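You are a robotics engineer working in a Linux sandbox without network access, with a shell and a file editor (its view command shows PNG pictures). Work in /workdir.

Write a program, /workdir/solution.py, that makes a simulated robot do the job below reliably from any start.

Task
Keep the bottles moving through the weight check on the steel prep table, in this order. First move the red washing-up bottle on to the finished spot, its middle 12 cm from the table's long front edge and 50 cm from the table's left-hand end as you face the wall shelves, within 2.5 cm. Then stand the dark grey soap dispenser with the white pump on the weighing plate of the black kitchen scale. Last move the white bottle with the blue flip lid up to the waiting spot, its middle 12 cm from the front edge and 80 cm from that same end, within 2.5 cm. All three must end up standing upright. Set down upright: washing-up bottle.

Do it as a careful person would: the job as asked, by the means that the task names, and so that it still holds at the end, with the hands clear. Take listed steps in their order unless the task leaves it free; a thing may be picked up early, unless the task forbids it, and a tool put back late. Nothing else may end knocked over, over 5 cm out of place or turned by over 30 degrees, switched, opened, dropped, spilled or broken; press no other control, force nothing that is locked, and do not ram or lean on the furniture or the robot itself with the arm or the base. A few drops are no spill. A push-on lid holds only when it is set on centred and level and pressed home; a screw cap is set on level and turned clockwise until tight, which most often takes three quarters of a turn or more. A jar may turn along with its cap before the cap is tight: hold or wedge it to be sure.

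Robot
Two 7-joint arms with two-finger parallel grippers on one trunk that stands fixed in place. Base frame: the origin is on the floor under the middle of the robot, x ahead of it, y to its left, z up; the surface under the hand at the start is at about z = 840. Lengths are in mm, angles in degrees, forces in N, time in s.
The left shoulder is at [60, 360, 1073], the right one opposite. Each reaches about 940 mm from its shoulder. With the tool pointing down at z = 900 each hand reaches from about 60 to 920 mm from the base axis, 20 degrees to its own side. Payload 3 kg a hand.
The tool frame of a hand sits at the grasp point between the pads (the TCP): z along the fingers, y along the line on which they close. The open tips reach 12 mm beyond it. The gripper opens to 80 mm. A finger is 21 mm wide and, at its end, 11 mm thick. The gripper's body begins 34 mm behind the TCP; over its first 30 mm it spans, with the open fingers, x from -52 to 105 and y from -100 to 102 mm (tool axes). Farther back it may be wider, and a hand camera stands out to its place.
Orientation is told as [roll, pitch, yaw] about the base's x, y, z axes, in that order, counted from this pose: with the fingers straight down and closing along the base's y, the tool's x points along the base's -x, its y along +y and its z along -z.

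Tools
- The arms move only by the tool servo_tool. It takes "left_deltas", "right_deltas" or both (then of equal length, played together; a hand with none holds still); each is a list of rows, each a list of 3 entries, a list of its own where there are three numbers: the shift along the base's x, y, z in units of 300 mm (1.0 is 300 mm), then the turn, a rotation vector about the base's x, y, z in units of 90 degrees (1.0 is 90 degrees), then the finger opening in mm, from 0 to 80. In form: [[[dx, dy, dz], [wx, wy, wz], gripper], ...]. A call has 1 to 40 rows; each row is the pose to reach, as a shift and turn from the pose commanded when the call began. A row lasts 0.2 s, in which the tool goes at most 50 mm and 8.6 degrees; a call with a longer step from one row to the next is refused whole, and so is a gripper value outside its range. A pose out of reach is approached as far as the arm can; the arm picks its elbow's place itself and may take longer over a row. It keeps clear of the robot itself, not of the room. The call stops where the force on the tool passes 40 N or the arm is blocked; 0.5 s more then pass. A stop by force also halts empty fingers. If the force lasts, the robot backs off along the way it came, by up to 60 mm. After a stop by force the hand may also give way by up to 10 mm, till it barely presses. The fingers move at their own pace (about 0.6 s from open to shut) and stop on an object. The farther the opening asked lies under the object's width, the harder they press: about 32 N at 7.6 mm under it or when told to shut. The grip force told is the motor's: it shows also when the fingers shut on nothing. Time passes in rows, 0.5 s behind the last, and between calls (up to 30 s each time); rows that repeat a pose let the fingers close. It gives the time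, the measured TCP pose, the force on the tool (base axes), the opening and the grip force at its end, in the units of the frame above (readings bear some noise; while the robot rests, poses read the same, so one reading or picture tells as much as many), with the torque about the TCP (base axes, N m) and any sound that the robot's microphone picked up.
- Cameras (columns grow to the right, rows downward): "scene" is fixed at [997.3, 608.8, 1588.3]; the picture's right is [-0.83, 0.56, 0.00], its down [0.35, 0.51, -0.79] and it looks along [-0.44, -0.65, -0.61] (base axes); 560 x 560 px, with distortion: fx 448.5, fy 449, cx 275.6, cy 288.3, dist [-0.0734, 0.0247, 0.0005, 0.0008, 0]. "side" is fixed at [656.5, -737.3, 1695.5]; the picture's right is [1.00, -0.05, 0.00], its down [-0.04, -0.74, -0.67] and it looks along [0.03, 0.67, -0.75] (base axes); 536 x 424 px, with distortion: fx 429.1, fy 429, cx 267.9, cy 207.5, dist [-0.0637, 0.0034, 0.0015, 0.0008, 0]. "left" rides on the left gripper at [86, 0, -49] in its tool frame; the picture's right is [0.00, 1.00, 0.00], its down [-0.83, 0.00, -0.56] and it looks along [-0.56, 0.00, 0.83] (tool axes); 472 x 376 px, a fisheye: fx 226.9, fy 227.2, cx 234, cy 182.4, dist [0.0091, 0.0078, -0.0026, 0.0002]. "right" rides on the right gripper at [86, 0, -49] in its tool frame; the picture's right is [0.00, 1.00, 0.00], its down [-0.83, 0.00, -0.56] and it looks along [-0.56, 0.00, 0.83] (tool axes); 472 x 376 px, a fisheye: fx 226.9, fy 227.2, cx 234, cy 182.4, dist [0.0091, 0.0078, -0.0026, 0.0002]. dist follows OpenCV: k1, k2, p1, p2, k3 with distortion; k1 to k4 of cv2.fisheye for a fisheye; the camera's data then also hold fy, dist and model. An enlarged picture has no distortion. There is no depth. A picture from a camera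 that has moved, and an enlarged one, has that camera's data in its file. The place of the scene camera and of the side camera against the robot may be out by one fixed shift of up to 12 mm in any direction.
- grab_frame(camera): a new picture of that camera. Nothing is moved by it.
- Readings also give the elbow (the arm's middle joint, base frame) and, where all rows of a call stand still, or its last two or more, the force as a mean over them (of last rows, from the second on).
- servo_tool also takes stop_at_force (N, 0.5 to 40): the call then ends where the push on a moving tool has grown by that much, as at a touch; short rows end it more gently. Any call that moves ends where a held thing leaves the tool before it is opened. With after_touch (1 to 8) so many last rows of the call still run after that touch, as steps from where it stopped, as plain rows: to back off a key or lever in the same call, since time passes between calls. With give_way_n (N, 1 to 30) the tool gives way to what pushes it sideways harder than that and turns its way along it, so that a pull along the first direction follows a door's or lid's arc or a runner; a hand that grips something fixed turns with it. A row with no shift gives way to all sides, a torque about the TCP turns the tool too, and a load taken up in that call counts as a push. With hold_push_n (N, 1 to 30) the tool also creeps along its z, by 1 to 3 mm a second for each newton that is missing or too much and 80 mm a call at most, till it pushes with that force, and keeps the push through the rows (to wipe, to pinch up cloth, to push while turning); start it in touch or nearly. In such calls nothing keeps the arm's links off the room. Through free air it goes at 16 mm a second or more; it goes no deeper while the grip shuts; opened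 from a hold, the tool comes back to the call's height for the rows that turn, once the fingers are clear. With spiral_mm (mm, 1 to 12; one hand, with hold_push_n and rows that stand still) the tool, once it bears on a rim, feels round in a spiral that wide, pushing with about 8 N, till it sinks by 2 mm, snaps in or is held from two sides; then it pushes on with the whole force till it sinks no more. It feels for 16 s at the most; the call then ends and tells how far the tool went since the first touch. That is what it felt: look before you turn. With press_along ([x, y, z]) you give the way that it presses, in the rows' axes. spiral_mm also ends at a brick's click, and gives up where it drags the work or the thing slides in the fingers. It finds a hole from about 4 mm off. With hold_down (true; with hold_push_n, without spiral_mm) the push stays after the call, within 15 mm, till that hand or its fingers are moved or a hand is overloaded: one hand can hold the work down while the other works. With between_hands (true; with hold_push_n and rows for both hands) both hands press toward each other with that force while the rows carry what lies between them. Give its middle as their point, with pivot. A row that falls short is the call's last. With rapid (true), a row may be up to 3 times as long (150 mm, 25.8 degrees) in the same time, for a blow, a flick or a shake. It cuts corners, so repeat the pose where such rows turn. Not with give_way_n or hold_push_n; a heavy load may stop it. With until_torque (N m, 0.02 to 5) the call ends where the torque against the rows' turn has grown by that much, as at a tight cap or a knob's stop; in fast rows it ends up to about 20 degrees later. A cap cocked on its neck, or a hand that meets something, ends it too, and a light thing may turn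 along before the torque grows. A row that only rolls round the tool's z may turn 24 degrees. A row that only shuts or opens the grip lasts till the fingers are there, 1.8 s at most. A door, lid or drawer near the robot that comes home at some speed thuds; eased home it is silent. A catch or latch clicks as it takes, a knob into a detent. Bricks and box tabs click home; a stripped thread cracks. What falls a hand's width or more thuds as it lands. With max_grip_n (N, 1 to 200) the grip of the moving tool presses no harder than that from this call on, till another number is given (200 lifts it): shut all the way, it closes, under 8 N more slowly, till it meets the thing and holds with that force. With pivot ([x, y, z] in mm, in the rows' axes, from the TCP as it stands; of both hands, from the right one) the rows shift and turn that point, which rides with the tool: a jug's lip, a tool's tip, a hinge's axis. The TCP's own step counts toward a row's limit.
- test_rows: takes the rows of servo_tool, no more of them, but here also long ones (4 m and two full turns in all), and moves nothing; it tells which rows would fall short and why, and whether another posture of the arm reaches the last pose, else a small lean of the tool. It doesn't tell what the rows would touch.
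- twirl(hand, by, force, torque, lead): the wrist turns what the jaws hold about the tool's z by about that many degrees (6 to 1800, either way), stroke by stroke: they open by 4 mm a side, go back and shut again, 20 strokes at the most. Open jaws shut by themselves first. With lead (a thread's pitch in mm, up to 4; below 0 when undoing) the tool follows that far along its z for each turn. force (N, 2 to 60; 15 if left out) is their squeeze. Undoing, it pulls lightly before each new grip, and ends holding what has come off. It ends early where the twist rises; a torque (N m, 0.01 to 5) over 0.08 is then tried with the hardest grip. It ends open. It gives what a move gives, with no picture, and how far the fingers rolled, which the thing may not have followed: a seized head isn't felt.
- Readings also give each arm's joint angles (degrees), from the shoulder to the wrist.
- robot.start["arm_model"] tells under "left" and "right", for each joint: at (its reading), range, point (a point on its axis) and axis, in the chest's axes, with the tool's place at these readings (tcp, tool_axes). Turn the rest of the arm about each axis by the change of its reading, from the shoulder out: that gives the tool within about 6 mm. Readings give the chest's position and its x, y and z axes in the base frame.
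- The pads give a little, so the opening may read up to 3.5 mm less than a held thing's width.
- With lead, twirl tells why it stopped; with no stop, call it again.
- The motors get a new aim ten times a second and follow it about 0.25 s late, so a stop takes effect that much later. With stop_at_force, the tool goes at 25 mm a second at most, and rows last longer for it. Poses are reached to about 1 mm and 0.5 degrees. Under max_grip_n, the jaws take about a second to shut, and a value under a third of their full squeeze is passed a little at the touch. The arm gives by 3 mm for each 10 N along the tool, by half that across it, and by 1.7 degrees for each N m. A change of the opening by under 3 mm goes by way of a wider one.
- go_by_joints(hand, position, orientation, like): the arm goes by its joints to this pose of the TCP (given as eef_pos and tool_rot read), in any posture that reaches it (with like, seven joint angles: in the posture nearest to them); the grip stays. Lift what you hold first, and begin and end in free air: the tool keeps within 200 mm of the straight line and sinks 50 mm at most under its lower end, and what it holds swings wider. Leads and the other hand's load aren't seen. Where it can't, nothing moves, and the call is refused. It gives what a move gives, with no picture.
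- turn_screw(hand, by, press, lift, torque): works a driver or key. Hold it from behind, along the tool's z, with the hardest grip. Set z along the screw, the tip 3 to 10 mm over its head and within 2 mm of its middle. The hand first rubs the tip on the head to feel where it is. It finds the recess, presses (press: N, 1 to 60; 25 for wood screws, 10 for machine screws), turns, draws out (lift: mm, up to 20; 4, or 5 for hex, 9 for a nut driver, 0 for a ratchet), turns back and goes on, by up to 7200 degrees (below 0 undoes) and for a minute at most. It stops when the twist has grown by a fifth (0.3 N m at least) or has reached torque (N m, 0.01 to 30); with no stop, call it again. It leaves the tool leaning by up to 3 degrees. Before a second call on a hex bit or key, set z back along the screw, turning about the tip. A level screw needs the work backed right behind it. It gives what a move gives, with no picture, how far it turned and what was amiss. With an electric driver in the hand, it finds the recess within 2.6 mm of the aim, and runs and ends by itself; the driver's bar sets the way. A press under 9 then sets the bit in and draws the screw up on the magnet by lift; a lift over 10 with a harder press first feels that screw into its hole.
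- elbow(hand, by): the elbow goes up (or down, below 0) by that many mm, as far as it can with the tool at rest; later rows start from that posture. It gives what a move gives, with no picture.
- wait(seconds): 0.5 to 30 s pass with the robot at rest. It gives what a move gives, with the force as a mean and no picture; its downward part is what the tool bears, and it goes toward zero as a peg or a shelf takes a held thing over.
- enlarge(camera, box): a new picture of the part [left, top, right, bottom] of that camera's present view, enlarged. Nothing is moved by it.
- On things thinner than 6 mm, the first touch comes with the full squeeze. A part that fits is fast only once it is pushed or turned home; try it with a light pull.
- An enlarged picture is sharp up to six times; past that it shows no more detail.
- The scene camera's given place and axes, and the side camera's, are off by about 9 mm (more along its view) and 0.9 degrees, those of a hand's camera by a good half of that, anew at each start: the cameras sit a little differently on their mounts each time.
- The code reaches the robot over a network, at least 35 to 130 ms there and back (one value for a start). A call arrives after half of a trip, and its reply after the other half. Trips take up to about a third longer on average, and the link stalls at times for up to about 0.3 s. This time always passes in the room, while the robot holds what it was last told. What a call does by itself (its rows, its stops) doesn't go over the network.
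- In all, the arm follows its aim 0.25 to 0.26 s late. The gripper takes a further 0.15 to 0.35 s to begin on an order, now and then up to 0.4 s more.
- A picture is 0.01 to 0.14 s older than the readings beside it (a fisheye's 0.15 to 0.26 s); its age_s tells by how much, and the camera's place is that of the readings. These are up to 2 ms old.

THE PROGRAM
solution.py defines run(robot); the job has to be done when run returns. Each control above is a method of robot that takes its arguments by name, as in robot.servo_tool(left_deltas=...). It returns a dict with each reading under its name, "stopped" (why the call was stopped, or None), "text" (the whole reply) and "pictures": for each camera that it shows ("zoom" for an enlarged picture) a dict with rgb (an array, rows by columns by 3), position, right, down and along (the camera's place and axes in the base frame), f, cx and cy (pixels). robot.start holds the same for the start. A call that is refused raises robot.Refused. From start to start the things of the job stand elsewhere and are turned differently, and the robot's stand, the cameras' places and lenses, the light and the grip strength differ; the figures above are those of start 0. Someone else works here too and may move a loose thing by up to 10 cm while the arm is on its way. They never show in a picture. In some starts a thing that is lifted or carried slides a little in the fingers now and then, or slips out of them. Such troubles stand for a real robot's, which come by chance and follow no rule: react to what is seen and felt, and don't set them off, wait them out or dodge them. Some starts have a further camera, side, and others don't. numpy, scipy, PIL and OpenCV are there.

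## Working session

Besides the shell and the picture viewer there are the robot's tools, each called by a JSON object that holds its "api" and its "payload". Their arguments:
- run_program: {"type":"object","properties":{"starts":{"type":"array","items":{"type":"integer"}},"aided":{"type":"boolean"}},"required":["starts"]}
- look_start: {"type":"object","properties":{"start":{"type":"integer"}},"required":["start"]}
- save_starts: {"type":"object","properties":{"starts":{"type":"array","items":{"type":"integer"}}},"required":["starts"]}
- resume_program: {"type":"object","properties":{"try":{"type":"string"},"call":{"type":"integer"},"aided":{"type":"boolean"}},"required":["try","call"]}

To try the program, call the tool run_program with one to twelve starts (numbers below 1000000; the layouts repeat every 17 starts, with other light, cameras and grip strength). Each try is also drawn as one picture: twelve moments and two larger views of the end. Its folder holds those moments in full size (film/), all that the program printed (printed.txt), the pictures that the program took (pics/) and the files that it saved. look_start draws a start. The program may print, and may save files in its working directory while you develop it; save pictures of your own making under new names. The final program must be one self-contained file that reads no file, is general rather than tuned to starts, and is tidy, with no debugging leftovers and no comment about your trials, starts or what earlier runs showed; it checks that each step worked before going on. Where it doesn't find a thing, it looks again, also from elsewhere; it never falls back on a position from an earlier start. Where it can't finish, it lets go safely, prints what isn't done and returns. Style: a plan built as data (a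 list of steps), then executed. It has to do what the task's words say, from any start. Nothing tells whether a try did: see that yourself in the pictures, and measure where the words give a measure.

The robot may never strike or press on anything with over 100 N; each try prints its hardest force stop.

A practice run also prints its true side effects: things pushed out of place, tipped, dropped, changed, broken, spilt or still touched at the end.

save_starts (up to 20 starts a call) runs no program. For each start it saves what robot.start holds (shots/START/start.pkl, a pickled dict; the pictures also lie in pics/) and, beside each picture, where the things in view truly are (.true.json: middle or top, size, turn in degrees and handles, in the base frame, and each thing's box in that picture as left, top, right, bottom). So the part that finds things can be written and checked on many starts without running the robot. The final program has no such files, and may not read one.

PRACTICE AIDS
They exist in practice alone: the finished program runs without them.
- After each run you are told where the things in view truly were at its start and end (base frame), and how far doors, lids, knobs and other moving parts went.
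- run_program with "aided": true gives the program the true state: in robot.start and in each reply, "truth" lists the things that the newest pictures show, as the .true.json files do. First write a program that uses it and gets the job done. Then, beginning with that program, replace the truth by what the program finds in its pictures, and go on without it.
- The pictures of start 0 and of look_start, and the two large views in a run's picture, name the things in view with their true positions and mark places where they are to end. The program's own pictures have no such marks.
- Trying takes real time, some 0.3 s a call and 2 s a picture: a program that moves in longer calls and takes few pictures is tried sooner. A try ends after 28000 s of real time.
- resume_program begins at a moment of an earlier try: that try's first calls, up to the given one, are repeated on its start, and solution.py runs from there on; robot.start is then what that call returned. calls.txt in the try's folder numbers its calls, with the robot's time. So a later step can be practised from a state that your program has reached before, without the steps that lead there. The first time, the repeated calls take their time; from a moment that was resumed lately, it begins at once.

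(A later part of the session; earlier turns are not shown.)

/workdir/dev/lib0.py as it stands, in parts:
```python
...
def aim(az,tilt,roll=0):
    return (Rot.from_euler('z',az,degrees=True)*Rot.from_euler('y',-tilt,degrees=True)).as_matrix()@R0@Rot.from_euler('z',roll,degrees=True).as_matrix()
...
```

{"api": "run_program", "payload": {"starts": [0,11], "aided": true}}

```text
start 0: the program ran to its end; ended at 289 s after 166 calls; force stops 0; side effects: none; picture: runs/005_start0/film.png
truly, at the start (base frame, mm): washing-up liquid middle [627.0, 286.0, 952.0], turned 0.0 degrees; front of the prep table top [640.0, -180.0, 840.0], turned 0.0 degrees; grey soap dispenser middle [687.0, -107.0, 912.0], turned 130.0 degrees; kitchen scale pan top [918.0, -190.0, 858.0], turned -90.0 degrees; cream cleaner middle [536.0, -447.0, 943.0], turned 0.0 degrees; cream cleaner flip lid middle [536.0, -447.0, 1050.0], turned to -0.0 degrees (shut 0.0, open 150.0); soap pump middle [693.0, -105.0, 1006.0], slid to -0.0 (shut 0.0, open 13.0); sink plug middle [830.0, 240.0, 858.0], turned 0.0 degrees; scrubbing brush middle [849.0, 47.0, 882.0], turned 80.0 degrees; sponge middle [910.0, 180.0, 856.0]; kitchen scale tare button middle [814.0, -245.0, 859.0], slid to -0.0 (shut 0.0, open 2.0); pail lid middle [925.0, 480.0, 844.0], turned 0.0 degrees
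truly, at the end (base frame, mm): washing-up liquid middle [627.0, 286.0, 952.0], turned 0.0 degrees; front of the prep table top [640.0, -180.0, 840.0], turned 0.0 degrees; grey soap dispenser middle [653.0, -90.0, 912.0], turned 129.0 degrees; kitchen scale pan top [918.0, -190.0, 858.0], turned -90.0 degrees; cream cleaner middle [566.0, -406.0, 943.0], turned 0.0 degrees; soap pump middle [660.0, -89.0, 1006.0], slid to -0.0 (shut 0.0, open 13.0); cream cleaner flip lid middle [566.0, -407.0, 1050.0], turned to -0.0 degrees (shut 0.0, open 150.0); scrubbing brush middle [849.0, 47.0, 882.0], turned 80.0 degrees; kitchen scale tare button middle [814.0, -245.0, 859.0], slid to -0.0 (shut 0.0, open 2.0); kitchen scale middle [900.0, -190.0, 849.0], turned -90.0 degrees
truly, parts that move: cream cleaner flip lid turns from 0 (shut) to 150 (open) degrees: -0 at the start, -0 to 0.3 on the way, -0 at the end; soap pump slides from 0 (shut) to 13 (open) mm: -0 at the start, -0 to 2.5 on the way, -0 at the end; kitchen scale tare button slides from 0 (shut) to 2 (open) mm: -0 at the start, -0 to -0 on the way, -0 at the end

start 11: the program ran to its end; ended at 142 s after 104 calls; force stops 4, the hardest at 65 N; side effects: cream cleaner tipped; picture: runs/005_start11/film.png
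truly, at the start (base frame, mm): washing-up liquid middle [574.0, 229.0, 952.0], turned 0.0 degrees; front of the prep table top [640.0, -80.0, 840.0], turned 0.0 degrees; grey soap dispenser middle [693.0, -75.0, 912.0], turned 152.0 degrees; kitchen scale pan top [918.0, -90.0, 858.0], turned -90.0 degrees; cream cleaner middle [559.0, -186.0, 943.0], turned 0.0 degrees; cream cleaner flip lid middle [559.0, -186.0, 1050.0], turned to -0.0 degrees (shut 0.0, open 150.0); soap pump middle [698.0, -71.0, 1006.0], slid to -0.0 (shut 0.0, open 13.0); kitchen scale tare button middle [814.0, -145.0, 859.0], slid to -0.0 (shut 0.0, open 2.0); tomato middle [870.0, -330.0, 869.0], turned 0.0 degrees; scrubbing brush middle [849.0, 147.0, 882.0], turned 80.0 degrees; tomato middle [870.0, -420.0, 869.0], turned 80.0 degrees
truly, at the end (base frame, mm): washing-up liquid middle [574.0, 229.0, 952.0], turned 0.0 degrees; front of the prep table top [640.0, -80.0, 840.0], turned 0.0 degrees; grey soap dispenser middle [662.0, -68.0, 912.0], turned 145.0 degrees; kitchen scale pan top [918.0, -90.0, 858.0], turned -90.0 degrees; cream cleaner middle [563.0, -301.0, 863.0], turned 3.0 degrees; soap pump middle [668.0, -65.0, 1006.0], slid to -0.0 (shut 0.0, open 13.0); kitchen scale tare button middle [814.0, -145.0, 859.0], slid to -0.0 (shut 0.0, open 2.0); kitchen scale middle [900.0, -90.0, 849.0], turned -90.0 degrees; scrubbing brush middle [849.0, 147.0, 882.0], turned 80.0 degrees; tomato middle [870.0, -330.0, 869.0], turned 0.0 degrees
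truly, parts that move: cream cleaner flip lid turns from 0 (shut) to 150 (open) degrees: -0 at the start, -0 to 0.2 on the way, 0 at the end; soap pump slides from 0 (shut) to 13 (open) mm: -0 at the start, -0 to 0.7 on the way, -0 at the end; kitchen scale tare button slides from 0 (shut) to 2 (open) mm: -0 at the start, -0 to -0 on the way, -0 at the end
```

```bash
cd /workdir; for f in runs/005_start*/log.txt; do echo $f; grep '^##' $f | sed 's/\.0\b//g; s/## //; s/, /,/g; s/stopped in row/STOP/; s/(right hand).*//' | awk '/^width/{print $1,$3,$5,$11,$15,$17,$18; next} !/^(down|wait)/{print}' ; done
```

```text
runs/005_start0/log.txt
width 0 218 [536,-446,943] [0,-0.2,0.1] 43.1 7.7
width 0 210 [536,-447,943] [-0.8,-0.2,0.2] 49.3 0.1
width 0 204 [536,-447,943] [0,0.7,0] 49.3 0
width 0 198 [536,-447,943] [-0.3,0.8,0.2] 49.5 0
width 0 192 [536,-446,943] [0,-0.4,0.8] 43.2 8.3
width 0 187 [536,-446,943] [0.2,-0.8,-0.8] 43.1 8.8
width 45 218 [536,-447,943] [0.7,-0.1,0.7] 39.4 9.3
width 45 210 [536,-447,943] [-0.1,0.3,0.4] 39.5 7.4
width 45 204 [536,-447,943] [-0.2,0.4,-0.6] 39.3 5.7
width 45 198 [536,-447,943] [-0.4,0.2,0.6] 39.6 6.7
width 45 192 [536,-447,943] [1.8,-1.2,0.7] 39.4 6.6
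width 45 187 [536,-447,943] [-0.4,-0.3,-0.1] 43.4 8.7
width 90 218 [536,-447,943] [0,-0.6,-0.4] 39.7 9.3
width 90 210 [536,-447,943] [-1.4,-0.2,-0.1] 40 9.1
width 90 204 [536,-447,943] [-0.2,-0.4,0] 39.7 8.7
width 90 198 [536,-447,943] [-1,0.2,-0.1] 39.8 9.6
width 90 192 [536,-447,943] [-0.6,0.3,0.1] 40.3 8.4
width 90 187 [536,-447,943] [-1.7,0.5,2.6] 45.3 5.7
shut t 141.7 tcp [535.5,-446.8,1028] obj [536,-446,943] -1 1 F [0.3,-0.7,0.5] w 42.8 31.6 lid 0.1 pump -0 
lift t 143.6 tcp [535.9,-446.5,1041.1] obj [536,-446,956] -1 1 F [-0.2,0.5,-7.1] w 42.8 31.9 lid 0.3 pump -0 
carry t 146.2 tcp [565.6,-406.9,1042] obj [566,-406,957] -2 1 F [-0.1,0.7,-6.8] w 42.8 31.6 lid 0.3 pump -0 
carry t 149 tcp [536.3,-447.3,1042] obj [536,-446,957] -1 0 F [-0.8,0.8,-7.5] w 42.8 31.3 lid 0.3 pump -0 
lower t 152.3 tcp [536.4,-447.7,1028.1] obj [537,-447,943] -1 0 F [0.2,0.4,-6.4] w 42.8 31.9 lid 0.3 pump -0 STOP 6 
open t 153.7 tcp [536.5,-447.6,1028.2] obj [537,-448,943] -1 0 F [-0.6,0.5,0.7] w 79.6 0.1 lid -0 pump -0 
shut t 157.2 tcp [536.9,-447.9,1028] obj [536,-447,943] -1 0 F [0,-0.4,0.8] w 42.7 31.5 lid 0.1 pump -0 
lift t 159.5 tcp [537.1,-448.3,1045.3] obj [537,-447,943] 0 0 F [0.4,-1.8,2] w 42.7 31.9 lid -0 pump -0 
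lower t 161.8 tcp [536.9,-448.4,1045.2] obj [537,-447,943] 0 0 F [-0.3,-0.5,-4.7] w 42.7 31.9 lid 0.1 pump -0 STOP 2 
open t 163.2 tcp [537,-448.5,1045.3] obj [537,-447,943] 0 0 F [-0.2,-0.2,-0.1] w 80 0.1 lid -0 pump -0 
shut t 167 tcp [536.9,-446.8,1028] obj [537,-446,943] 0 0 F [0.3,0.1,0.4] w 43 31.3 lid 0.2 pump -0 
lift t 168.9 tcp [537.5,-447.3,1041.9] obj [538,-446,957] 0 1 F [-0.2,-0.3,-6.2] w 43 31.6 lid 0.3 pump -0 
carry t 171.9 tcp [565.8,-406.8,1041.3] obj [566,-406,950] 0 0 F [0.4,-0.5,-6.2] w 43 31.5 lid 0 pump -0 STOP 5 
lower t 174.7 tcp [566.4,-407.3,1033.7] obj [566,-406,943] 0 0 F [0.2,0,-6.3] w 43 31.9 lid -0 pump -0 STOP 5 
open t 176.2 tcp [566.3,-407.4,1033.8] obj [566,-406,943] 0 0 F [0,0.5,0] w 79.9 0.1 lid -0 pump -0 
shut t 190.3 tcp [686.9,-107,986.2] obj [687,-107,912] 130 0 F [0.1,0.2,0.2] w 26.9 32 lid -0 pump -0 
lift t 192.2 tcp [687,-107.5,1000] obj [687,-108,926] 130 0 F [0.2,-0.2,-4.2] w 26.9 31.8 lid -0 pump -0 
carry t 195.2 tcp [747,-106.5,998.6] obj [747,-107,924] 130 0 F [0,0.3,-4.6] w 26.9 32.3 lid -0 pump -0 
carry t 198.2 tcp [687.6,-106.6,1000.7] obj [688,-107,927] 130 0 F [-0.2,-0.4,-3.8] w 26.9 32.4 lid -0 pump -0 
lower t 201.5 tcp [687,-106.2,986.3] obj [687,-106,912] 130 0 F [-0.6,-0.5,-2.3] w 26.9 32 lid -0 pump -0 STOP 6 
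open t 203.4 tcp [687.7,-106.1,986.9] obj [688,-106,912] 130 0 F [-0.1,1,0] w 79.8 0 lid -0 pump -0 
shut t 206.7 tcp [687.7,-106.4,985.7] obj [688,-106,912] 130 0 F [-0.6,0.1,0.6] w 26.7 32 lid -0 pump -0 
lift t 208.6 tcp [687.8,-105.9,999.8] obj [688,-106,926] 130 0 F [0.3,-0.5,-4.6] w 26.7 31.6 lid -0 pump -0 
carry t 211.6 tcp [748.2,-106.6,1000.4] obj [748,-107,927] 130 0 F [0,0.8,-4.9] w 26.7 32 lid -0 pump -0 
carry t 214.6 tcp [688,-105,999.6] obj [687,-105,926] 130 0 F [-0.1,-0.1,-4.5] w 26.7 31.9 lid -0 pump -0 
lower t 217.9 tcp [687.2,-105.1,985.7] obj [687,-105,912] 130 0 F [0.6,0.2,-3.4] w 26.7 32.2 lid -0 pump -0 STOP 6 
open t 219.3 tcp [687.5,-104.6,986.4] obj [687,-105,912] 129 0 F [-0.5,-0.2,0.4] w 79.5 0 lid -0 pump -0 
shut t 222.1 tcp [687.6,-105.3,986.2] obj [687,-105,912] 129 0 F [0.4,-0.2,0.9] w 26.7 31.8 lid -0 pump -0 
lift t 223.9 tcp [686.4,-105.1,999.8] obj [687,-106,925] 130 1 F [0,0.4,-4.2] w 26.7 32.2 lid -0 pump -0 
carry t 227.2 tcp [747.6,-104.7,1000] obj [748,-105,925] 130 1 F [0.3,-0.7,-3.9] w 26.7 32.3 lid -0 pump -0 
carry t 230.2 tcp [687,-104.6,999.6] obj [687,-105,925] 130 0 F [-0.1,0,-3.8] w 26.7 31.9 lid -0 pump -0 
lower t 233.5 tcp [687.2,-104.7,986.9] obj [687,-105,912] 130 0 F [0.9,-0.6,-3.6] w 26.7 32.5 lid -0 pump -0 STOP 6 
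open t 234.9 tcp [687,-104.2,987.4] obj [688,-105,912] 129 0 F [-0.9,0.2,0.4] w 80.1 0 lid -0 pump -0 
shut t 248.4 tcp [687.5,-105.1,985.4] obj [687,-105,912] 130 0 F [0.5,-1.3,2.2] w 26.6 31.8 lid -0 pump -0 
lift t 250.2 tcp [688.4,-104.4,997.6] obj [689,-105,924] 129 1 F [-0.8,0.7,-4.1] w 26.6 31.8 lid -0 pump -0 
carry t 252.7 tcp [655,-88.6,999.8] obj [655,-90,912] 129 0 F [1,0.3,-0.9] w 28.8 0 lid -0 pump -0 STOP 5 
lower t 255.2 tcp [655,-88.9,997.4] obj [655,-89,912] 129 0 F [0.7,0.1,2.4] w 25.6 32 lid -0 pump 2.5 STOP 3 
open t 257.2 tcp [654.4,-88.5,996.8] obj [655,-89,912] 129 0 F [-1.3,0.8,-0.8] w 79.9 0 lid -0 pump -0 
shut t 260.2 tcp [655.4,-89.4,985.4] obj [655,-89,912] 129 0 F [-0.2,-0.4,0.2] w 26.3 32.2 lid -0 pump -0 
lift t 262.1 tcp [654.6,-89.6,998.2] obj [654,-90,925] 128 0 F [-0.6,0.3,-3.4] w 26.3 31.7 lid -0 pump -0 
carry t 264.5 tcp [615.5,-67.9,999.6] obj [615,-68,926] 129 0 F [0,-0.4,-4.1] w 26.3 31.7 lid -0 pump -0 
carry t 266.9 tcp [654.8,-90,998.9] obj [654,-90,926] 129 0 F [0.4,-0.4,-4.4] w 26.3 32.5 lid -0 pump -0 
lower t 270.2 tcp [654.8,-89.6,985.6] obj [654,-90,912] 128 0 F [-0.1,-0.1,-2.1] w 26.3 31.3 lid -0 pump -0 STOP 6 
open t 272.1 tcp [655.2,-89.2,985.9] obj [654,-90,912] 129 0 F [-0.4,-0.7,0.2] w 79.5 0.1 lid -0 pump -0 
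shut t 274.9 tcp [654,-90.5,985.8] obj [654,-90,912] 129 0 F [0.8,-0.1,0.8] w 26.8 31.9 lid -0 pump 0 
lift t 276.7 tcp [654,-89.8,998.1] obj [653,-89,925] 129 0 F [0.5,-0.3,-4.1] w 26.8 31.5 lid -0 pump 0 
carry t 279.1 tcp [613.8,-69.6,998.8] obj [614,-70,925] 129 0 F [-1.3,-0.4,-3.1] w 26.8 31.8 lid -0 pump 0 
carry t 281.6 tcp [653.9,-91.2,999.2] obj [654,-91,926] 129 0 F [0.5,0.4,-4.2] w 26.8 32.3 lid -0 pump -0 
lower t 284.8 tcp [653.7,-90.4,985.8] obj [654,-90,912] 129 0 F [0,0.5,-2.9] w 26.8 32.1 lid -0 pump -0 STOP 6 
open t 286.3 tcp [653.9,-90.6,985.7] obj [653,-90,912] 129 0 F [0.7,-0.1,-0.7] w 79.6 0.1 lid -0 pump -0 
runs/005_start11/log.txt
shut t 13.9 tcp [559.1,-187.1,1027.1] obj [559,-186,943] 0 0 F [-0.6,-1.5,0.4] w 42.9 32.4 lid -0 pump -0 
lift t 15.7 tcp [560.1,-186.2,1041.3] obj [560,-185,957] 0 0 F [1.2,-0.8,-7] w 42.9 32.5 lid 0.1 pump -0 
carry t 16.7 tcp [561.1,-184.4,1041.8] obj [561,-183,954] 0 0 F [0.3,-0.5,-7.4] w 42.9 32.8 lid 0.2 pump -0 STOP 1 
lower t 19.6 tcp [560.7,-183.6,1031] obj [560,-182,943] 0 0 F [1.5,-0.7,-6.1] w 42.9 31.8 lid 0.2 pump -0 STOP 6 
open t 21.4 tcp [560.7,-183.6,1030.9] obj [560,-182,943] 0 0 F [0,-0.4,0.3] w 80.1 0 lid -0 pump -0 
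shut t 24.7 tcp [560.6,-182.9,1027.8] obj [560,-181,943] 0 0 F [0.8,-0.6,0.8] w 42.7 32.9 lid -0 pump -0 
lift t 26.5 tcp [559.9,-181.5,1042.6] obj [559,-180,958] 0 0 F [-0.9,-0.4,-7.4] w 42.7 32.5 lid 0.2 pump -0 
carry t 29.1 tcp [590,-142.7,1041.9] obj [590,-141,957] 0 0 F [0.4,0.2,-6.6] w 42.7 32.7 lid 0.2 pump -0 
carry t 31.7 tcp [559.5,-181.1,1042.4] obj [559,-180,957] 0 1 F [0.2,0.6,-7.3] w 42.7 33.1 lid 0.2 pump -0 
lower t 34.8 tcp [560.1,-180.6,1027.7] obj [559,-179,943] 0 0 F [-0.5,0.6,-6] w 42.7 32.7 lid 0.1 pump -0 STOP 6 
open t 36.2 tcp [560,-181.3,1027.9] obj [559,-180,943] 0 0 F [0.2,-0.8,0.2] w 79.9 0.2 lid -0 pump -0 
shut t 39.3 tcp [559,-179.7,1027.9] obj [559,-179,943] 0 0 F [-0.2,-1.8,0.6] w 42.9 32.6 lid -0 pump -0 
lift t 41.1 tcp [558.6,-180.1,1042.7] obj [559,-178,953] 0 0 F [0,-0.9,-7.3] w 42.9 32.8 lid 0.2 pump -0 
carry t 43.7 tcp [589.4,-140.2,1041.3] obj [589,-139,952] 0 0 F [0,-0.4,-6.7] w 42.9 32.6 lid 0.2 pump -0 
carry t 46.2 tcp [559.3,-179.7,1043.3] obj [559,-179,954] 0 0 F [0.7,0.3,-6.3] w 42.9 32.2 lid 0.2 pump -0 
lower t 49.1 tcp [559.2,-179.9,1031.9] obj [559,-179,943] 0 1 F [0.3,0.3,-4.9] w 42.9 32.2 lid 0.1 pump -0 STOP 6 
open t 50.5 tcp [559.2,-180,1032] obj [558,-179,943] 0 0 F [-0.3,0.8,-0.3] w 79.8 0 lid -0 pump -0 
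shut t 60.4 tcp [661,-106,1071.8] obj [693,-75,912] 152 0 F [-0.4,-1.5,5.8] w 71.2 0.1 lid -0 pump -0 STOP 2 
lift t 62.1 tcp [669.1,-104.3,1063.3] obj [693,-75,912] 152 0 F [1.4,-0.2,2.1] w 0 0 lid -0 pump -0 STOP 6 
lower t 64.3 tcp [669.5,-104.6,1065.7] obj [693,-75,912] 152 0 F [-0.3,0.7,1] w 0 0.1 lid -0 pump -0 STOP 2 
open t 65.6 tcp [666.1,-122.2,1071.4] obj [693,-75,912] 152 0 F [3.1,1.7,31] w 79.6 0 lid -0 pump -0 
shut t 68.6 tcp [694.9,-77.5,986.8] obj [716,-65,913] 154 2 F [-0.5,-1.2,0.1] w 0.1 25.7 lid 0 pump -0 
lift t 70.4 tcp [692.7,-74.8,998.9] obj [715,-67,912] 154 1 F [-1,-0.8,-1] w 0.1 25.3 lid 0 pump -0 
lower t 73.1 tcp [691.8,-74.8,990] obj [714,-68,912] 154 0 F [-1.2,-1.1,0.5] w 0.1 25.7 lid 0 pump -0 STOP 5 
open t 74.5 tcp [691.8,-74.7,990.1] obj [714,-68,912] 154 0 F [0.4,-0.1,-0.4] w 79.7 0 lid 0 pump -0 
shut t 78.3 tcp [714.2,-68.3,986.4] obj [714,-68,912] 154 0 F [0,0.1,0.9] w 26.9 33.2 lid 0 pump -0 
lift t 80.1 tcp [713.3,-67.6,998.4] obj [713,-68,924] 154 0 F [0,0.4,-3.9] w 26.9 33.1 lid 0 pump -0 
carry t 83.1 tcp [774.3,-68.9,1001.3] obj [762,-76,929] 152 14 F [-0.9,-0.2,-3.1] w 27 33.2 lid 0 pump -0 
carry t 86 tcp [714.3,-68.8,1000.2] obj [701,-76,928] 152 14 F [-0.6,-0.7,-4] w 27 33 lid 0 pump -0 
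lower t 88.7 tcp [713.5,-67.7,991.1] obj [700,-75,918] 152 14 F [-0.7,-1.6,-2.7] w 27 33 lid 0 pump -0 STOP 5 
open t 90.1 tcp [713.3,-67.7,991.9] obj [688,-74,914] 145 6 F [-0.5,-0.7,0] w 79.7 0 lid 0 pump 0.7 
shut t 103.5 tcp [684,-80,984.7] obj [684,-80,912] 145 0 F [-0.4,-0.3,0.1] w 26.9 32.8 lid 0 pump -0 
lift t 105.2 tcp [684.7,-80.6,999.4] obj [685,-81,927] 145 0 F [0.5,0.1,-4.1] w 26.9 32.7 lid 0 pump -0 
carry t 107.7 tcp [644.2,-59.3,998.7] obj [645,-59,926] 145 0 F [0.2,-0.1,-5.2] w 26.9 33.1 lid 0 pump -0 
carry t 110 tcp [684.2,-80.6,998.9] obj [685,-81,926] 145 0 F [0.1,0.4,-4.6] w 26.9 33.2 lid 0 pump -0 
lower t 113.2 tcp [683.9,-79.9,984.9] obj [685,-79,912] 145 1 F [0.4,-0.3,-2.8] w 26.9 33.1 lid 0 pump -0 STOP 6 
open t 115.1 tcp [683,-80.4,985] obj [685,-79,912] 145 0 F [-0.1,0.8,-0.6] w 79.9 0.1 lid 0 pump -0 
shut t 118.2 tcp [685.3,-79.3,985.1] obj [685,-79,912] 145 0 F [0.5,0.3,0.3] w 26.7 33 lid 0 pump -0 
lift t 119.9 tcp [685,-79.4,997.9] obj [684,-80,925] 145 0 F [0.3,-0.9,-3.8] w 26.7 32.6 lid 0 pump -0 
carry t 122.3 tcp [644.7,-57.4,999.1] obj [644,-58,926] 145 1 F [-0.4,0.1,-3.1] w 26.7 33 lid 0 pump -0 
carry t 124.7 tcp [685.9,-80.4,999.6] obj [685,-81,926] 145 1 F [0.1,1.4,-3.9] w 26.7 32.8 lid 0 pump -0 
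lower t 127.8 tcp [685.4,-80.1,985.3] obj [685,-80,912] 145 0 F [-0.9,-0.5,-2.7] w 26.7 32.7 lid 0 pump -0 STOP 6 
open t 129.2 tcp [685.6,-80,985.6] obj [685,-81,912] 145 0 F [0,-0.7,0] w 79.9 0.1 lid 0 pump -0 
shut t 131.7 tcp [684.7,-80.6,984.6] obj [685,-81,912] 145 0 F [0.3,-0.1,1] w 26.5 33 lid 0 pump -0 
lift t 133.4 tcp [685.2,-81.5,1000] obj [686,-81,928] 145 0 F [0.3,0.1,-4.9] w 26.5 33.6 lid 0 pump -0 
carry t 135.4 tcp [661.3,-68.5,998.5] obj [661,-69,921] 144 0 F [0.5,-0.6,-3.1] w 26.8 33.1 lid 0 pump 0 STOP 4 
lower t 138.2 tcp [661.1,-68.3,989.9] obj [661,-68,912] 144 0 F [-0.2,-0.8,-4.1] w 26.8 33.5 lid 0 pump -0 STOP 5 
open t 139.6 tcp [661.6,-68.6,989.7] obj [662,-68,912] 145 0 F [-0.2,0,0.3] w 79.6 0 lid 0 pump -0 
```

```bash
cd /workdir; df -h . | tail -1; mkdir -p src; cat > src/10_head.py <<'E'
"""Moves three bottles through the weight check on the steel prep table.

The hand cameras find the table, the scale and the bottles by fitting shape
models. A bottle is gripped by its cap or collar and carried slowly, just
above the surface, on a planned route, while its weight is watched. Lengths
are in mm, angles in degrees, forces in N; places are in the base frame.
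"""
from dataclasses import dataclass, replace

import cv2
import numpy as np
from scipy import ndimage, sparse
from scipy.sparse.csgraph import dijkstra
from scipy.spatial.transform import Rotation

HANDS = ("left", "right")
SIDE = {"left": 1.0, "right": -1.0}
UP = np.array([0.0, 0.0, 1.0])

TABLE_Z = 840.0
FRONT_STRIP = 270.0      # depth of the working strip; equipment stands behind it
SCALE_HALF = (110.0, 85.0)
SCALE_HEIGHT = 18.0
PLATE_MIDDLE = (18.0, 0.0)      # in the scale's frame, x away from its display
TARE_BUTTON = (-86.0, -55.0)
NOZZLE_TURN = -118.0     # the pump's nozzle against the dispenser's long axis


class Trouble(Exception):
    """A step cannot be finished."""


def wrap(angle, period=360.0):
    return (angle + period / 2) % period - period / 2


def turn2(angle):
    c, s = np.cos(np.radians(angle)), np.sin(np.radians(angle))
    return np.array([[c, -s], [s, c]])


def unit(v):
    return v / np.maximum(np.linalg.norm(v, axis=-1, keepdims=True), 1e-9)


@dataclass(frozen=True, eq=False)
class Place:
    """Where a thing stands: the middle of its foot and its turn."""
    x: float
    y: float
    yaw: float = 0.0
    z: float = TABLE_Z

    @property
    def xy(self):
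        return np.array([self.x, self.y])

    def to_base(self, local):
        return self.xy + np.asarray(local) @ turn2(self.yaw).T

    def to_local(self, xy):
        return (np.asarray(xy) - self.xy) @ turn2(self.yaw)

    def outside(self, xy, half, rounding=0.0):
        """Signed distance from a rounded rectangle that lies at this place."""
        q = np.abs(self.to_local(xy)) - half + rounding
        return (np.linalg.norm(np.maximum(q, 0), axis=-1)
                + np.minimum(q.max(axis=-1), 0) - rounding)


@dataclass(frozen=True, eq=False)
class Bottle:
    name: str
    half: tuple          # half length and half thickness of the body
    rounding: float
    height: float
    top_radius: float
    grip_height: float
    grip_width: tuple    # finger openings that mean a good hold
    weight: float
    spheres: tuple       # (height, radius) of balls that enclose it

    @property
    def radius(self):
        return np.hypot(*(np.array(self.half) - self.rounding)) + self.rounding


RED = Bottle("red washing-up bottle", (39, 25), 25, 225, 10, 200, (26, 34), 5.2,
             ((35, 42), (80, 42), (125, 42), (168, 30), (206, 21)))
SOAP = Bottle("soap dispenser", (43.5, 28), 18, 174.5, 13.5, 145, (23, 31), 4.2,
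              ((45, 55), (95, 55), (142, 46)))
WHITE = Bottle("white bottle", (40, 23), 18, 215, 19.5, 196, (36, 46), 6.7,
               ((35, 46), (80, 46), (125, 46), (165, 34), (194, 29)))
BOTTLES = (RED, WHITE, SOAP)
SCALE = "kitchen scale"
TABLE = "prep table"     # its place: the front left corner, x towards the wall
E
cat > src/30_arm.py <<'E'


# ---------------------------------------------------------------- the arms
# A hand's pose is (x, y, z, azimuth, tilt): the fingers lean from straight
# down by the tilt towards the azimuth, and close along a level line.

PALM = 34.0              # from the grasp point back to the gripper's body
APPROACH = 70.0          # length of the straight way in and out of a grasp
CARRY_HEIGHT = 12.0
OPEN = 80.0


def tool_axes(azimuth, tilt):
    """The tool's x, y and z axes as the columns of a matrix."""
    a, t = np.broadcast_arrays(np.radians(azimuth), np.radians(tilt))
    z = np.stack([np.sin(t) * np.cos(a), np.sin(t) * np.sin(a), -np.cos(t)], -1)
    y = np.stack([-np.sin(a), np.cos(a), 0 * a], -1)
    return np.stack([np.cross(y, z), y, z], -1)


def backed_off(pose):
    out = np.array(pose, float)
    out[..., :3] -= APPROACH * tool_axes(out[..., 3], out[..., 4])[..., 2]
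    return out


def raised(pose):
    """The pose lifted until the fingers and the camera pass over every bottle."""
    out = np.array(pose, float)
    lowest = TABLE_Z + RED.height + 45 + 60 * np.sin(np.radians(out[..., 4]))
    out[..., 2] = np.maximum(out[..., 2], lowest)
    return out


def grasp_height(bottle, tilt):
    """Height of the grasp above the foot that keeps the palm off the top."""
    t = np.radians(tilt)
    depth = (PALM - 4 - bottle.top_radius * np.sin(t)) / np.cos(t)
    return max(bottle.grip_height, bottle.height - depth)


def in_steps(poses, shift, turn):
    """The poses after the first, with others between them to keep steps short."""
    out = []
    for a, b in zip(poses, poses[1:]):
        n = max(np.linalg.norm((b - a)[:3]) / shift, np.linalg.norm((b - a)[3:]) / turn, 1)
        out.extend(np.linspace(a, b, int(np.ceil(n)) + 1)[1:])
    return out


class Arm:
    """One arm, with its last readings and the pose it was last told to take."""

    def __init__(self, robot, hand):
        self.robot, self.hand = robot, hand
        self.reply = robot.start
        self.opening = OPEN
        self.aim = self.pose()

    def read(self, name):
        return np.array(self.reply[f"{self.hand}_{name}"], float)

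    def axes(self):
        turn = Rotation.from_euler("xyz", self.read("tool_rot"), degrees=True)
        return turn.as_matrix() @ tool_axes(0, 0)

    def pose(self):
        axes = self.axes()
        azimuth = np.degrees(np.arctan2(-axes[0, 1], axes[1, 1]))
        tilt = np.degrees(np.arctan2(-axes[2, 0], -axes[2, 2]))
        return np.array([*self.read("eef_pos"), azimuth, tilt])

    def load(self):
        return -self.read("force")[2]

    def rows(self, poses, start_axes):
        rows = []
        for p in poses:
            turn = Rotation.from_matrix(tool_axes(*p[3:]) @ start_axes.T)
            rows.append([((p[:3] - self.aim[:3]) / 300).tolist(),
                         (turn.as_rotvec(degrees=True) / 90).tolist(), self.opening])
        return {f"{self.hand}_deltas": rows}

    def can_follow(self, poses):
        steps = in_steps([self.aim, *poses], 400, 60)[:40]
        reply = self.robot.test_rows(**self.rows(steps, tool_axes(*self.aim[3:])))
        return "fall short" not in reply["text"]

    def move(self, *poses, shift=40, turn=7, settle=0, feel=None):
        """Goes through the poses; says whether it got to the last one.

        With feel, it stops where the force on the tool changes by that much.
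        """
        steps = in_steps([self.aim, *poses], shift, turn)
        steps += steps[-1:] * settle
        while steps:
            turned = np.array([np.abs(p[3:] - self.aim[3:]).sum() for p in steps[:40]])
            count = int(np.argmax(turned > 150)) or len(turned)
            part, steps = steps[:count], steps[count:]
            options = {"stop_at_force": feel} if feel else {}
            self.reply = self.robot.servo_tool(
                **self.rows(part, tool_axes(*self.aim[3:])), **options)
            miss = self.pose() - part[-1]
            short = np.linalg.norm(miss[:3]) > 6 or np.abs(miss[3:]).max() > 3
            if self.reply["stopped"] or short:
                self.aim = self.pose()
                return False
            self.aim = part[-1] + 0.4 * miss
        return True

    def set_fingers(self, opening):
        self.opening = opening
        self.move(self.aim, settle=2)
        return float(self.read("width"))

    def rest(self, seconds=0.6):
        self.reply = self.robot.wait(seconds=seconds)

    def travel(self, pose):
        """Goes to a pose by way of the free air above the bottles."""
        pose = np.array(pose, float)
        return self.move(raised(self.aim), raised(pose), pose)
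E
cat > src/40_plan.py <<'E'


# ---------------------------------------------------------------- routes

UPPER_ARM, FOREARM = 326.6, 392.8
WRIST_BACK, WRIST_ASIDE = 207.0, 88.0
HAND_BOXES = np.array([      # lower and upper corners in the tool frame
    [[-12, -54, -34], [12, 54, 12]],        # open fingers
    [[-32, -104, -126], [32, 104, -34]],    # gripper body
    [[-54, -24, -95], [-30, 24, -34]],      # box on its far side
    [[30, -30, -95], [118, 30, -30]],       # camera
    [[-92, -35, -165], [0, 35, -115]],      # knob on the flange
    [[-50, -50, -290], [50, 50, -100]],     # last two joints
], float)
CELL, TURN_STEP = 15.0, 15.0
TURN_COST = 1.2              # costs are in mm of free travel
REGRASP_COST = 500.0
PLATE_SLACK = 28.0           # how far from the plate's middle the dispenser may go


def segment_distance(point, a, b):
    along = np.clip(((point - a) * (b - a)).sum(-1) / ((b - a) ** 2).sum(-1), 0, 1)
    return np.linalg.norm(a + along[:, None] * (b - a) - point, axis=-1)


def arm_clearance(hand, poses, others):
    """Gap between the arm and the bottles at each pose; -inf where out of reach."""
    shoulder = np.array([60.0, 360.0 * SIDE[hand], 1073.0])
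    axes = tool_axes(poses[:, 3], poses[:, 4])
    along = axes[..., 2]
    flange = poses[:, :3] - WRIST_BACK * along
    outward = unit((flange - shoulder) * [1, 1, 0])
    aside = unit(outward - (outward * along).sum(-1, keepdims=True) * along)
    wrist = flange - WRIST_ASIDE * aside
    span = np.linalg.norm(wrist - shoulder, axis=-1)
    swing = np.abs(wrap(poses[:, 3] - np.degrees(np.arctan2(outward[:, 1], outward[:, 0]))))
    tilt = poses[:, 4]
    ok = (span < 710) & (span > 280 + 2.5 * tilt) & (swing < 105 - 1.2 * tilt)

    axes, along, aside, wrist = axes[ok], along[ok], aside[ok], wrist[ok]
    span = span[ok, None]
    line = (wrist - shoulder) / span
    reach = (UPPER_ARM ** 2 - FOREARM ** 2 + span ** 2) / (2 * span)
    bend = np.sqrt(UPPER_ARM ** 2 - reach ** 2)
    elbow = shoulder + reach * line + 0.7 * bend * unit(UP - line[:, 2:] * line)
    inward = SIDE[hand] * np.cross(along, aside)
    inner, outer = wrist + 90 * inward, wrist - 25 * inward
    gap = np.full(len(wrist), 200.0)
    for bottle, place in others.items():
        for height, radius in bottle.spheres:
            centre = np.array([place.x, place.y, place.z + height])
            local = np.einsum("nij,ni->nj", axes, centre - poses[ok, :3])[:, None]
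            excess = np.maximum(np.maximum(HAND_BOXES[:, 0] - local, local - HAND_BOXES[:, 1]), 0)
            nearest = np.minimum.reduce([
                np.linalg.norm(excess, axis=-1).min(axis=1),
                segment_distance(centre, inner, outer) - 55,
                segment_distance(centre, wrist, elbow) - 60,
                segment_distance(centre, inner, elbow) - 50])
            gap = np.minimum(gap, nearest - radius)
    out = np.full(len(poses), -np.inf)
    out[ok] = gap
    return out


def crowding(gap, comfortable):
    return (np.maximum(comfortable - gap, 0) / 10) ** 2


class Carry:
    """The cost of carrying one bottle with one hand at one tilt.

    A state is (x, y, azimuth): the bottle's place and the hand's turn.
    """

    def __init__(self, world, bottle, hand, tilt):
        self.world, self.bottle, self.hand, self.tilt = world, bottle, hand, tilt
        self.start = world[bottle]
        self.others = {b: world[b] for b in BOTTLES if b is not bottle}
        self.least_gap = min(8.0, self.load_gap(self.start.xy[None])[0] - 2)

    def scale_gap(self, xy):
        return self.world[SCALE].outside(xy, SCALE_HALF, 15)

    def surface(self, xy):
        """Height of what lies under the bottle or is about to."""
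        near = self.scale_gap(xy) < self.bottle.radius + 12
        return TABLE_Z + SCALE_HEIGHT * (near & (self.bottle is SOAP))

    def poses(self, states, surface):
        states = np.atleast_2d(states)
        z = np.broadcast_to(surface + grasp_height(self.bottle, self.tilt), len(states))
        return np.column_stack([states[:, :2], z, states[:, 2], np.full(len(states), self.tilt)])

    def load_gap(self, xy):
        gaps = [p.outside(xy, b.half, b.rounding) for b, p in self.others.items()]
        if self.bottle is not SOAP:
            gaps.append(self.scale_gap(xy))
        return np.min(gaps, axis=0) - self.bottle.radius

    def ground_cost(self, xy):
        """Keeps the bottle off its neighbours, the edge and the equipment."""
        gap = self.load_gap(xy)
        depth = self.world[TABLE].to_local(xy)[:, 0]
        behind = crowding(FRONT_STRIP - self.bottle.radius - depth, 10) * 2
        if self.bottle is SOAP:
            scale = self.world[SCALE]
            in_line = np.abs(scale.to_local(xy)[:, 1]) < SCALE_HALF[1] - self.bottle.radius
            behind = np.where(in_line & (self.scale_gap(xy) < 80), 0, behind)
            button = np.linalg.norm(xy - scale.to_base(TARE_BUTTON), axis=-1)
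            behind = behind + crowding(button - self.bottle.radius, 25)
        cost = crowding(gap, 35) + crowding(depth, 70) + behind
        return np.where((gap < self.least_gap) | (depth < 0) | (behind > 80), np.inf, cost)

    def cost(self, states):
        """Cost of a mm of travel at each state."""
        cost = 1 + self.ground_cost(states[:, :2])
        free = np.isfinite(cost)
        poses = self.poses(states[free], self.surface(states[free, :2]) + CARRY_HEIGHT)
        gap = arm_clearance(self.hand, poses, self.others)
        cost[free] += np.where(gap < 8, np.inf, crowding(gap, 30))
        return cost

    def access_cost(self, states, surface):
        """Cost of bringing the open hand in or out at each state."""
        grasp = self.poses(states, surface)
        hover = backed_off(grasp)
        way = [grasp, (grasp + hover) / 2, hover, (hover + raised(hover)) / 2, raised(hover)]
        gap = np.min([arm_clearance(self.hand, p, self.others) for p in way], axis=0)
        return np.where(gap < 10, np.inf, 30 * crowding(gap, 30))

    def grip_cost(self, azimuths):
        """Keeps the fingers off the pump's nozzle and the flip lid's tab."""
        if self.bottle is SOAP:
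            off = wrap(azimuths - self.start.yaw - NOZZLE_TURN, 360 if self.tilt else 180)
            return np.where(np.abs(off) > (46 if self.tilt else 16), np.inf, np.abs(off))
        if self.bottle is WHITE:
            return np.where(np.abs(wrap(azimuths - self.start.yaw, 180)) < 44, 150.0, 0.0)
        return np.zeros(len(azimuths))

    def way_cost(self, a, b):
        length = np.linalg.norm((b - a) * [1, 1, TURN_COST])
        return length * self.cost(np.linspace(a, b, int(length / 4) + 2)).mean()

    def straightened(self, path):
        costs = np.cumsum([0] + [self.way_cost(a, b) for a, b in zip(path, path[1:])])
        out, i = [path[0]], 0
        while i < len(path) - 1:
            i = next((j for j in range(len(path) - 1, i + 1, -1)
                      if self.way_cost(path[i], path[j]) <= 1.03 * (costs[j] - costs[i])), i + 1)
            out.append(path[i])
        return np.array(out)


@dataclass
class Leg:
    """One pick, carry and set-down."""
    cost: float
    carry: Carry
    path: np.ndarray
    surface: float           # height of what the bottle is set down on


class Search:
    """Cheapest routes for a carry, on a grid of states round the bottle's place."""

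    def __init__(self, carry, towards):
        self.carry = carry
        start = carry.start
        low = np.minimum(start.xy, towards) - 200
        high = np.maximum(start.xy, towards) + 200
        self.origin = ((start.xy - low) // CELL).astype(int)
        ticks = [start.xy[i] + CELL * np.arange(-self.origin[i], (high[i] - start.xy[i]) / CELL)
                 for i in (0, 1)]
        phase = wrap(start.yaw + NOZZLE_TURN * (carry.bottle is SOAP), TURN_STEP)
        self.azimuths = phase + np.arange(-180, 180, TURN_STEP)
        self.states = np.stack(np.meshgrid(*ticks, self.azimuths, indexing="ij"), -1)
        self.shape = self.states.shape[:3]
        self.costs = carry.cost(self.states.reshape(-1, 3))
        index = np.arange(self.costs.size).reshape(self.shape)
        links = []
        for step in ((1, 0, 0), (0, 1, 0), (1, 1, 0), (1, -1, 0), (0, 0, 1)):
            a = index[tuple(slice(max(-s, 0), n - max(s, 0)) for s, n in zip(step, self.shape))]
            b = index[tuple(slice(max(s, 0), n - max(-s, 0)) for s, n in zip(step, self.shape))]
            length = np.linalg.norm(np.multiply(step, [CELL, CELL, TURN_STEP * TURN_COST]))
            weight = length * (self.costs[a] + self.costs[b]) / 2
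            links.append(np.stack([a, b, weight])[:, np.isfinite(weight)])
        self.links = np.hstack(links)

    def with_access(self, costs, surface):
        """Adds the cost of the hand's way in or out to a grid of costs."""
        costs = np.where(np.isfinite(self.costs.reshape(self.shape)), costs, np.inf)
        open_ = np.isfinite(costs)
        costs[open_] += self.carry.access_cost(self.states[open_], surface)
        return costs

    def cost_to(self, end_costs):
        """For each state, the cost of going on to an end, and the next state."""
        n = self.costs.size
        ends = np.flatnonzero(np.isfinite(end_costs))
        a, b, weight = np.hstack([self.links, [np.full(len(ends), n), ends,
                                               end_costs.ravel()[ends] + 1e5]])
        graph = sparse.csr_matrix((weight, (a.astype(int), b.astype(int))), (n + 1, n + 1))
        total, following = dijkstra(graph, directed=False, indices=n, return_predecessors=True)
        return total[:n].reshape(self.shape) - 1e5, following

    def best_leg(self, end_costs, surface, allowed=True):
        total, following = self.cost_to(self.with_access(end_costs, surface))
        first = (total[tuple(self.origin)] + self.carry.grip_cost(self.azimuths)
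                 + self.carry.access_cost(self.states[tuple(self.origin)], self.carry.start.z))
        first = np.where(allowed, first, np.inf)
        if not np.isfinite(first.min()):
            return None
        node, nodes = np.ravel_multi_index((*self.origin, first.argmin()), self.shape), []
        while node < self.costs.size:
            nodes.append(node)
            node = following[node]
        return Leg(first.min(), self.carry, self.states.reshape(-1, 3)[nodes], surface)


def leg_to_spot(world, bottle, spot, hands):
    """The cheapest leg that ends with the bottle on a spot of the table."""
    for tilt in (0, 20, 35):
        legs = []
        for hand in hands:
            search = Search(Carry(world, bottle, hand, tilt), spot)
            off = np.linalg.norm(search.states[..., :2] - spot, axis=-1)
            legs.append(search.best_leg(np.where(off < 0.75 * CELL, off, np.inf), TABLE_Z))
        leg = min(filter(None, legs), key=lambda leg: leg.cost, default=None)
        if leg:
            leg.path = np.vstack([leg.path, [*spot, leg.path[-1, 2]]])
            return leg
    return None


def leg_to_scale(world, hands):
    """The dispenser's next leg: on to the plate, or first to a better stand.

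    Only a leaning hand reaches the plate, and it must come from behind the
    nozzle; where it can't, an upright hand first turns and shifts the dispenser.
    """
    plate = world[SCALE].to_base(PLATE_MIDDLE)
    top = TABLE_Z + SCALE_HEIGHT
    legs, onward = [], np.inf
    for hand in hands:
        for tilt in (30, 42):
            search = Search(Carry(world, SOAP, hand, tilt), plate)
            off = np.linalg.norm(search.states[..., :2] - plate, axis=-1)
            ends = np.where(off < PLATE_SLACK, 8 * off, np.inf)
            legs.append(search.best_leg(ends, top))
            total, _ = search.cost_to(search.with_access(ends, top))
            on_table = search.carry.scale_gap(search.states[..., :2]) > SOAP.radius + 25
            total = np.where(on_table, total + 30 * (search.costs.reshape(search.shape) - 1), np.inf)
            onward = np.minimum(onward, search.with_access(total, TABLE_Z))
    direct = min(filter(None, legs), key=lambda leg: leg.cost, default=None)
    if direct and direct.cost < onward.min() + REGRASP_COST:
        return direct
    for hand in hands:
        search = Search(Carry(world, SOAP, hand, 0), plate)
        for off in (-15, 0, 15, 165, 180, 195):
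            ends = np.roll(onward, -round(off / TURN_STEP), axis=2) + REGRASP_COST
            nozzle = search.azimuths + off - world[SOAP].yaw - NOZZLE_TURN
            legs.append(search.best_leg(ends, TABLE_Z, np.abs(wrap(nozzle)) < 1))
    return min(filter(None, legs), key=lambda leg: leg.cost, default=None)
E
cat > dev/plantest.py <<'E'
import json,glob,time,sys
exec(''.join(open(f'/workdir/src/{f}').read() for f in ['10_head.py','30_arm.py','40_plan.py']))
NAMES={'washing-up liquid':RED,'grey soap dispenser':SOAP,'cream cleaner':WHITE}
def world_of(s):
    T={}
    for f in glob.glob(f'/workdir/shots/{s}/pics/*.true.json'):
        for t in json.load(open(f))['things']: T[t['name']]=t
    w={b:Place(*T[n]['centre'][:2],T[n]['yaw']) for n,b in NAMES.items()}
    p=T['kitchen scale pan']['top']; w[SCALE]=Place(p[0]-18,p[1]); f=T['front of the prep table']['top']; w[TABLE]=Place(f[0]-130,f[1]+870)
    return w
def show(l,t):
    if l is None: print('   NONE'); return
    p=l.carry.straightened(l.path); print('  ',l.carry.bottle.name[:5],l.carry.hand,l.carry.tilt,round(l.cost),np.round(p).astype(int).tolist(),'%.1fs'%(time.time()-t))
def apply(w,l):
    b=l.carry.bottle; w[b]=Place(*l.path[-1,:2],w[b].yaw+l.path[-1,2]-l.path[0,2],l.surface)
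if __name__=='__main__':
  for s in range(17):
    w=world_of(s); print(s,w[SCALE].to_base(PLATE_MIDDLE))
    t=time.time(); l=leg_to_spot(w,RED,w[TABLE].to_base((120,-500)),HANDS); show(l,t); apply(w,l)
    for k in range(3):
        t=time.time(); l=leg_to_scale(w,HANDS); show(l,t)
        if l is None: break
        apply(w,l)
        if l.surface>850: break
    t=time.time(); l=leg_to_spot(w,WHITE,w[TABLE].to_base((120,-800)),HANDS); show(l,t)
E
python3 dev/plantest.py | sed 's/, /,/g'
```

```text
/dev/vda        252G  1.5G   80G   2% /
0 [ 918. -190.]
   red w left 0 97 [[627,286,-105],[630,190,-105]] 0.3s
   soap  right 30 336 [[687,-107,12],[747,-167,12],[912,-197,12]] 1.3s
   white right 0 700 [[536,-447,-75],[566,-447,-75],[626,-222,-75],[630,-110,-75]] 0.7s
1 [ 918. -140.]
   red w left 0 507 [[548,-68,-90],[593,-38,-90],[630,240,-90]] 0.5s
   soap  right 42 408 [[613,-150,58],[838,-120,43],[913,-135,43]] 1.2s
   white right 0 379 [[698,-400,-75],[630,-60,-75]] 0.5s
2 [ 968. -140.]
   red w left 0 104 [[763,278,-105],[680,240,-105]] 0.3s
   soap  right 42 487 [[752,-67,3],[797,-112,3],[917,-142,3],[947,-157,3]] 1.0s
   white right 0 311 [[669,-363,-75],[680,-60,-75]] 0.4s
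3 [918. -90.]
   red w left 0 103 [[693,365,-90],[630,290,-90]] 0.3s
   NONE
   white right 0 239 [[731,-180,45],[626,-15,45],[630,-10,45]] 0.4s
4 [ 918. -140.]
   red w left 0 292 [[672,-32,-105],[630,240,-105]] 0.4s
   soap  left 0 939 [[615,-143,-84],[630,-128,-9]] 2.5s
   soap  right 42 328 [[630,-128,-9],[855,-128,-9],[915,-143,-9]] 0.9s
   white right 0 285 [[602,-328,-75],[630,-60,-75]] 0.4s
5 [ 918. -140.]
   red w left 0 292 [[658,-39,-105],[630,240,-105]] 0.5s
   NONE
   white right 0 496 [[554,-375,-75],[569,-360,-75],[630,-60,-75]] 0.4s
6 [ 918. -140.]
   red w left 0 122 [[661,131,-105],[630,240,-105]] 0.3s
   NONE
   white right 0 692 [[541,-482,-75],[571,-482,-75],[630,-60,-75]] 0.6s
7 [ 918. -140.]
   red w left 0 209 [[716,70,-105],[630,240,-105]] 0.4s
   NONE
   white right 0 830 [[573,-433,-45],[633,-448,-45],[678,-448,-45],[723,-403,-45],[738,-268,-45],[630,-60,-45]] 1.0s
8 [ 918. -190.]
   red w left 0 125 [[708,102,-120],[630,190,-120]] 0.4s
   soap  right 30 375 [[716,-136,70],[761,-166,40],[911,-196,40]] 1.1s
   white right 0 257 [[607,-357,-75],[630,-110,-75]] 0.4s
9 [ 918. -140.]
   red w left 0 304 [[550,87,-105],[565,87,-105],[630,240,-105]] 0.5s
   soap  right 42 336 [[715,-186,-17],[790,-126,-17],[910,-141,-17]] 0.9s
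   white right 0 384 [[562,-371,-75],[622,-281,-75],[630,-60,-75]] 0.5s
10 [ 918. -140.]
   red w left 0 161 [[715,119,-105],[630,240,-105]] 0.4s
   soap  right 30 469 [[565,-109,30],[910,-139,30]] 1.3s
   white right 0 493 [[722,-515,-75],[630,-60,-75]] 0.6s
11 [918. -90.]
   red w left 0 93 [[574,229,-105],[630,290,-105]] 0.3s
   soap  right 30 441 [[693,-75,4],[843,-75,4],[903,-105,4]] 1.0s
   white left 0 265 [[559,-186,-135],[574,-186,-135],[630,-10,-135]] 0.4s
12 [ 968. -190.]
   red w left 0 108 [[644,100,-120],[680,190,-120]] 0.2s
   soap  right 42 717 [[672,-396,27],[807,-201,42],[852,-171,42],[942,-186,27]] 0.8s
   white right 0 477 [[585,-200,-75],[615,-200,-75],[680,-110,-75]] 0.3s
13 [ 918. -190.]
   red w left 0 192 [[568,40,-120],[630,190,-120]] 0.3s
   soap  left 0 1038 [[589,-78,-98],[634,-123,-23]] 3.1s
   soap  right 30 381 [[634,-123,-8],[859,-183,-8],[919,-183,-8]] 1.2s
   white right 0 246 [[572,-324,-75],[630,-110,-75]] 0.4s
14 [ 918. -140.]
   red w left 0 89 [[576,179,-105],[630,240,-105]] 0.3s
   NONE
   white right 0 270 [[675,-287,-60],[690,-272,-60],[630,-60,-60]] 0.5s
15 [ 968. -190.]
   red w left 0 178 [[611,82,-120],[680,190,-120]] 0.3s
   soap  right 0 1158 [[632,-305,-93],[737,-200,-18]] 2.0s
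   soap  right 42 420 [[737,-200,-18],[857,-170,-18],[947,-185,-3]] 0.8s
   white right 0 424 [[805,-320,-75],[790,-320,-75],[680,-110,-75]] 0.5s
16 [ 918. -140.]
   red w left 20 507 [[718,-50,-105],[733,25,-90],[733,130,-90],[630,240,-75]] 0.9s
   soap  left 0 1119 [[639,61,-16],[714,-14,-121]] 3.1s
   soap  right 42 387 [[714,-14,59],[729,-89,59],[744,-104,59],[879,-119,59],[909,-134,59]] 1.2s
   white right 0 283 [[692,-312,-75],[630,-60,-75]] 0.5s
```

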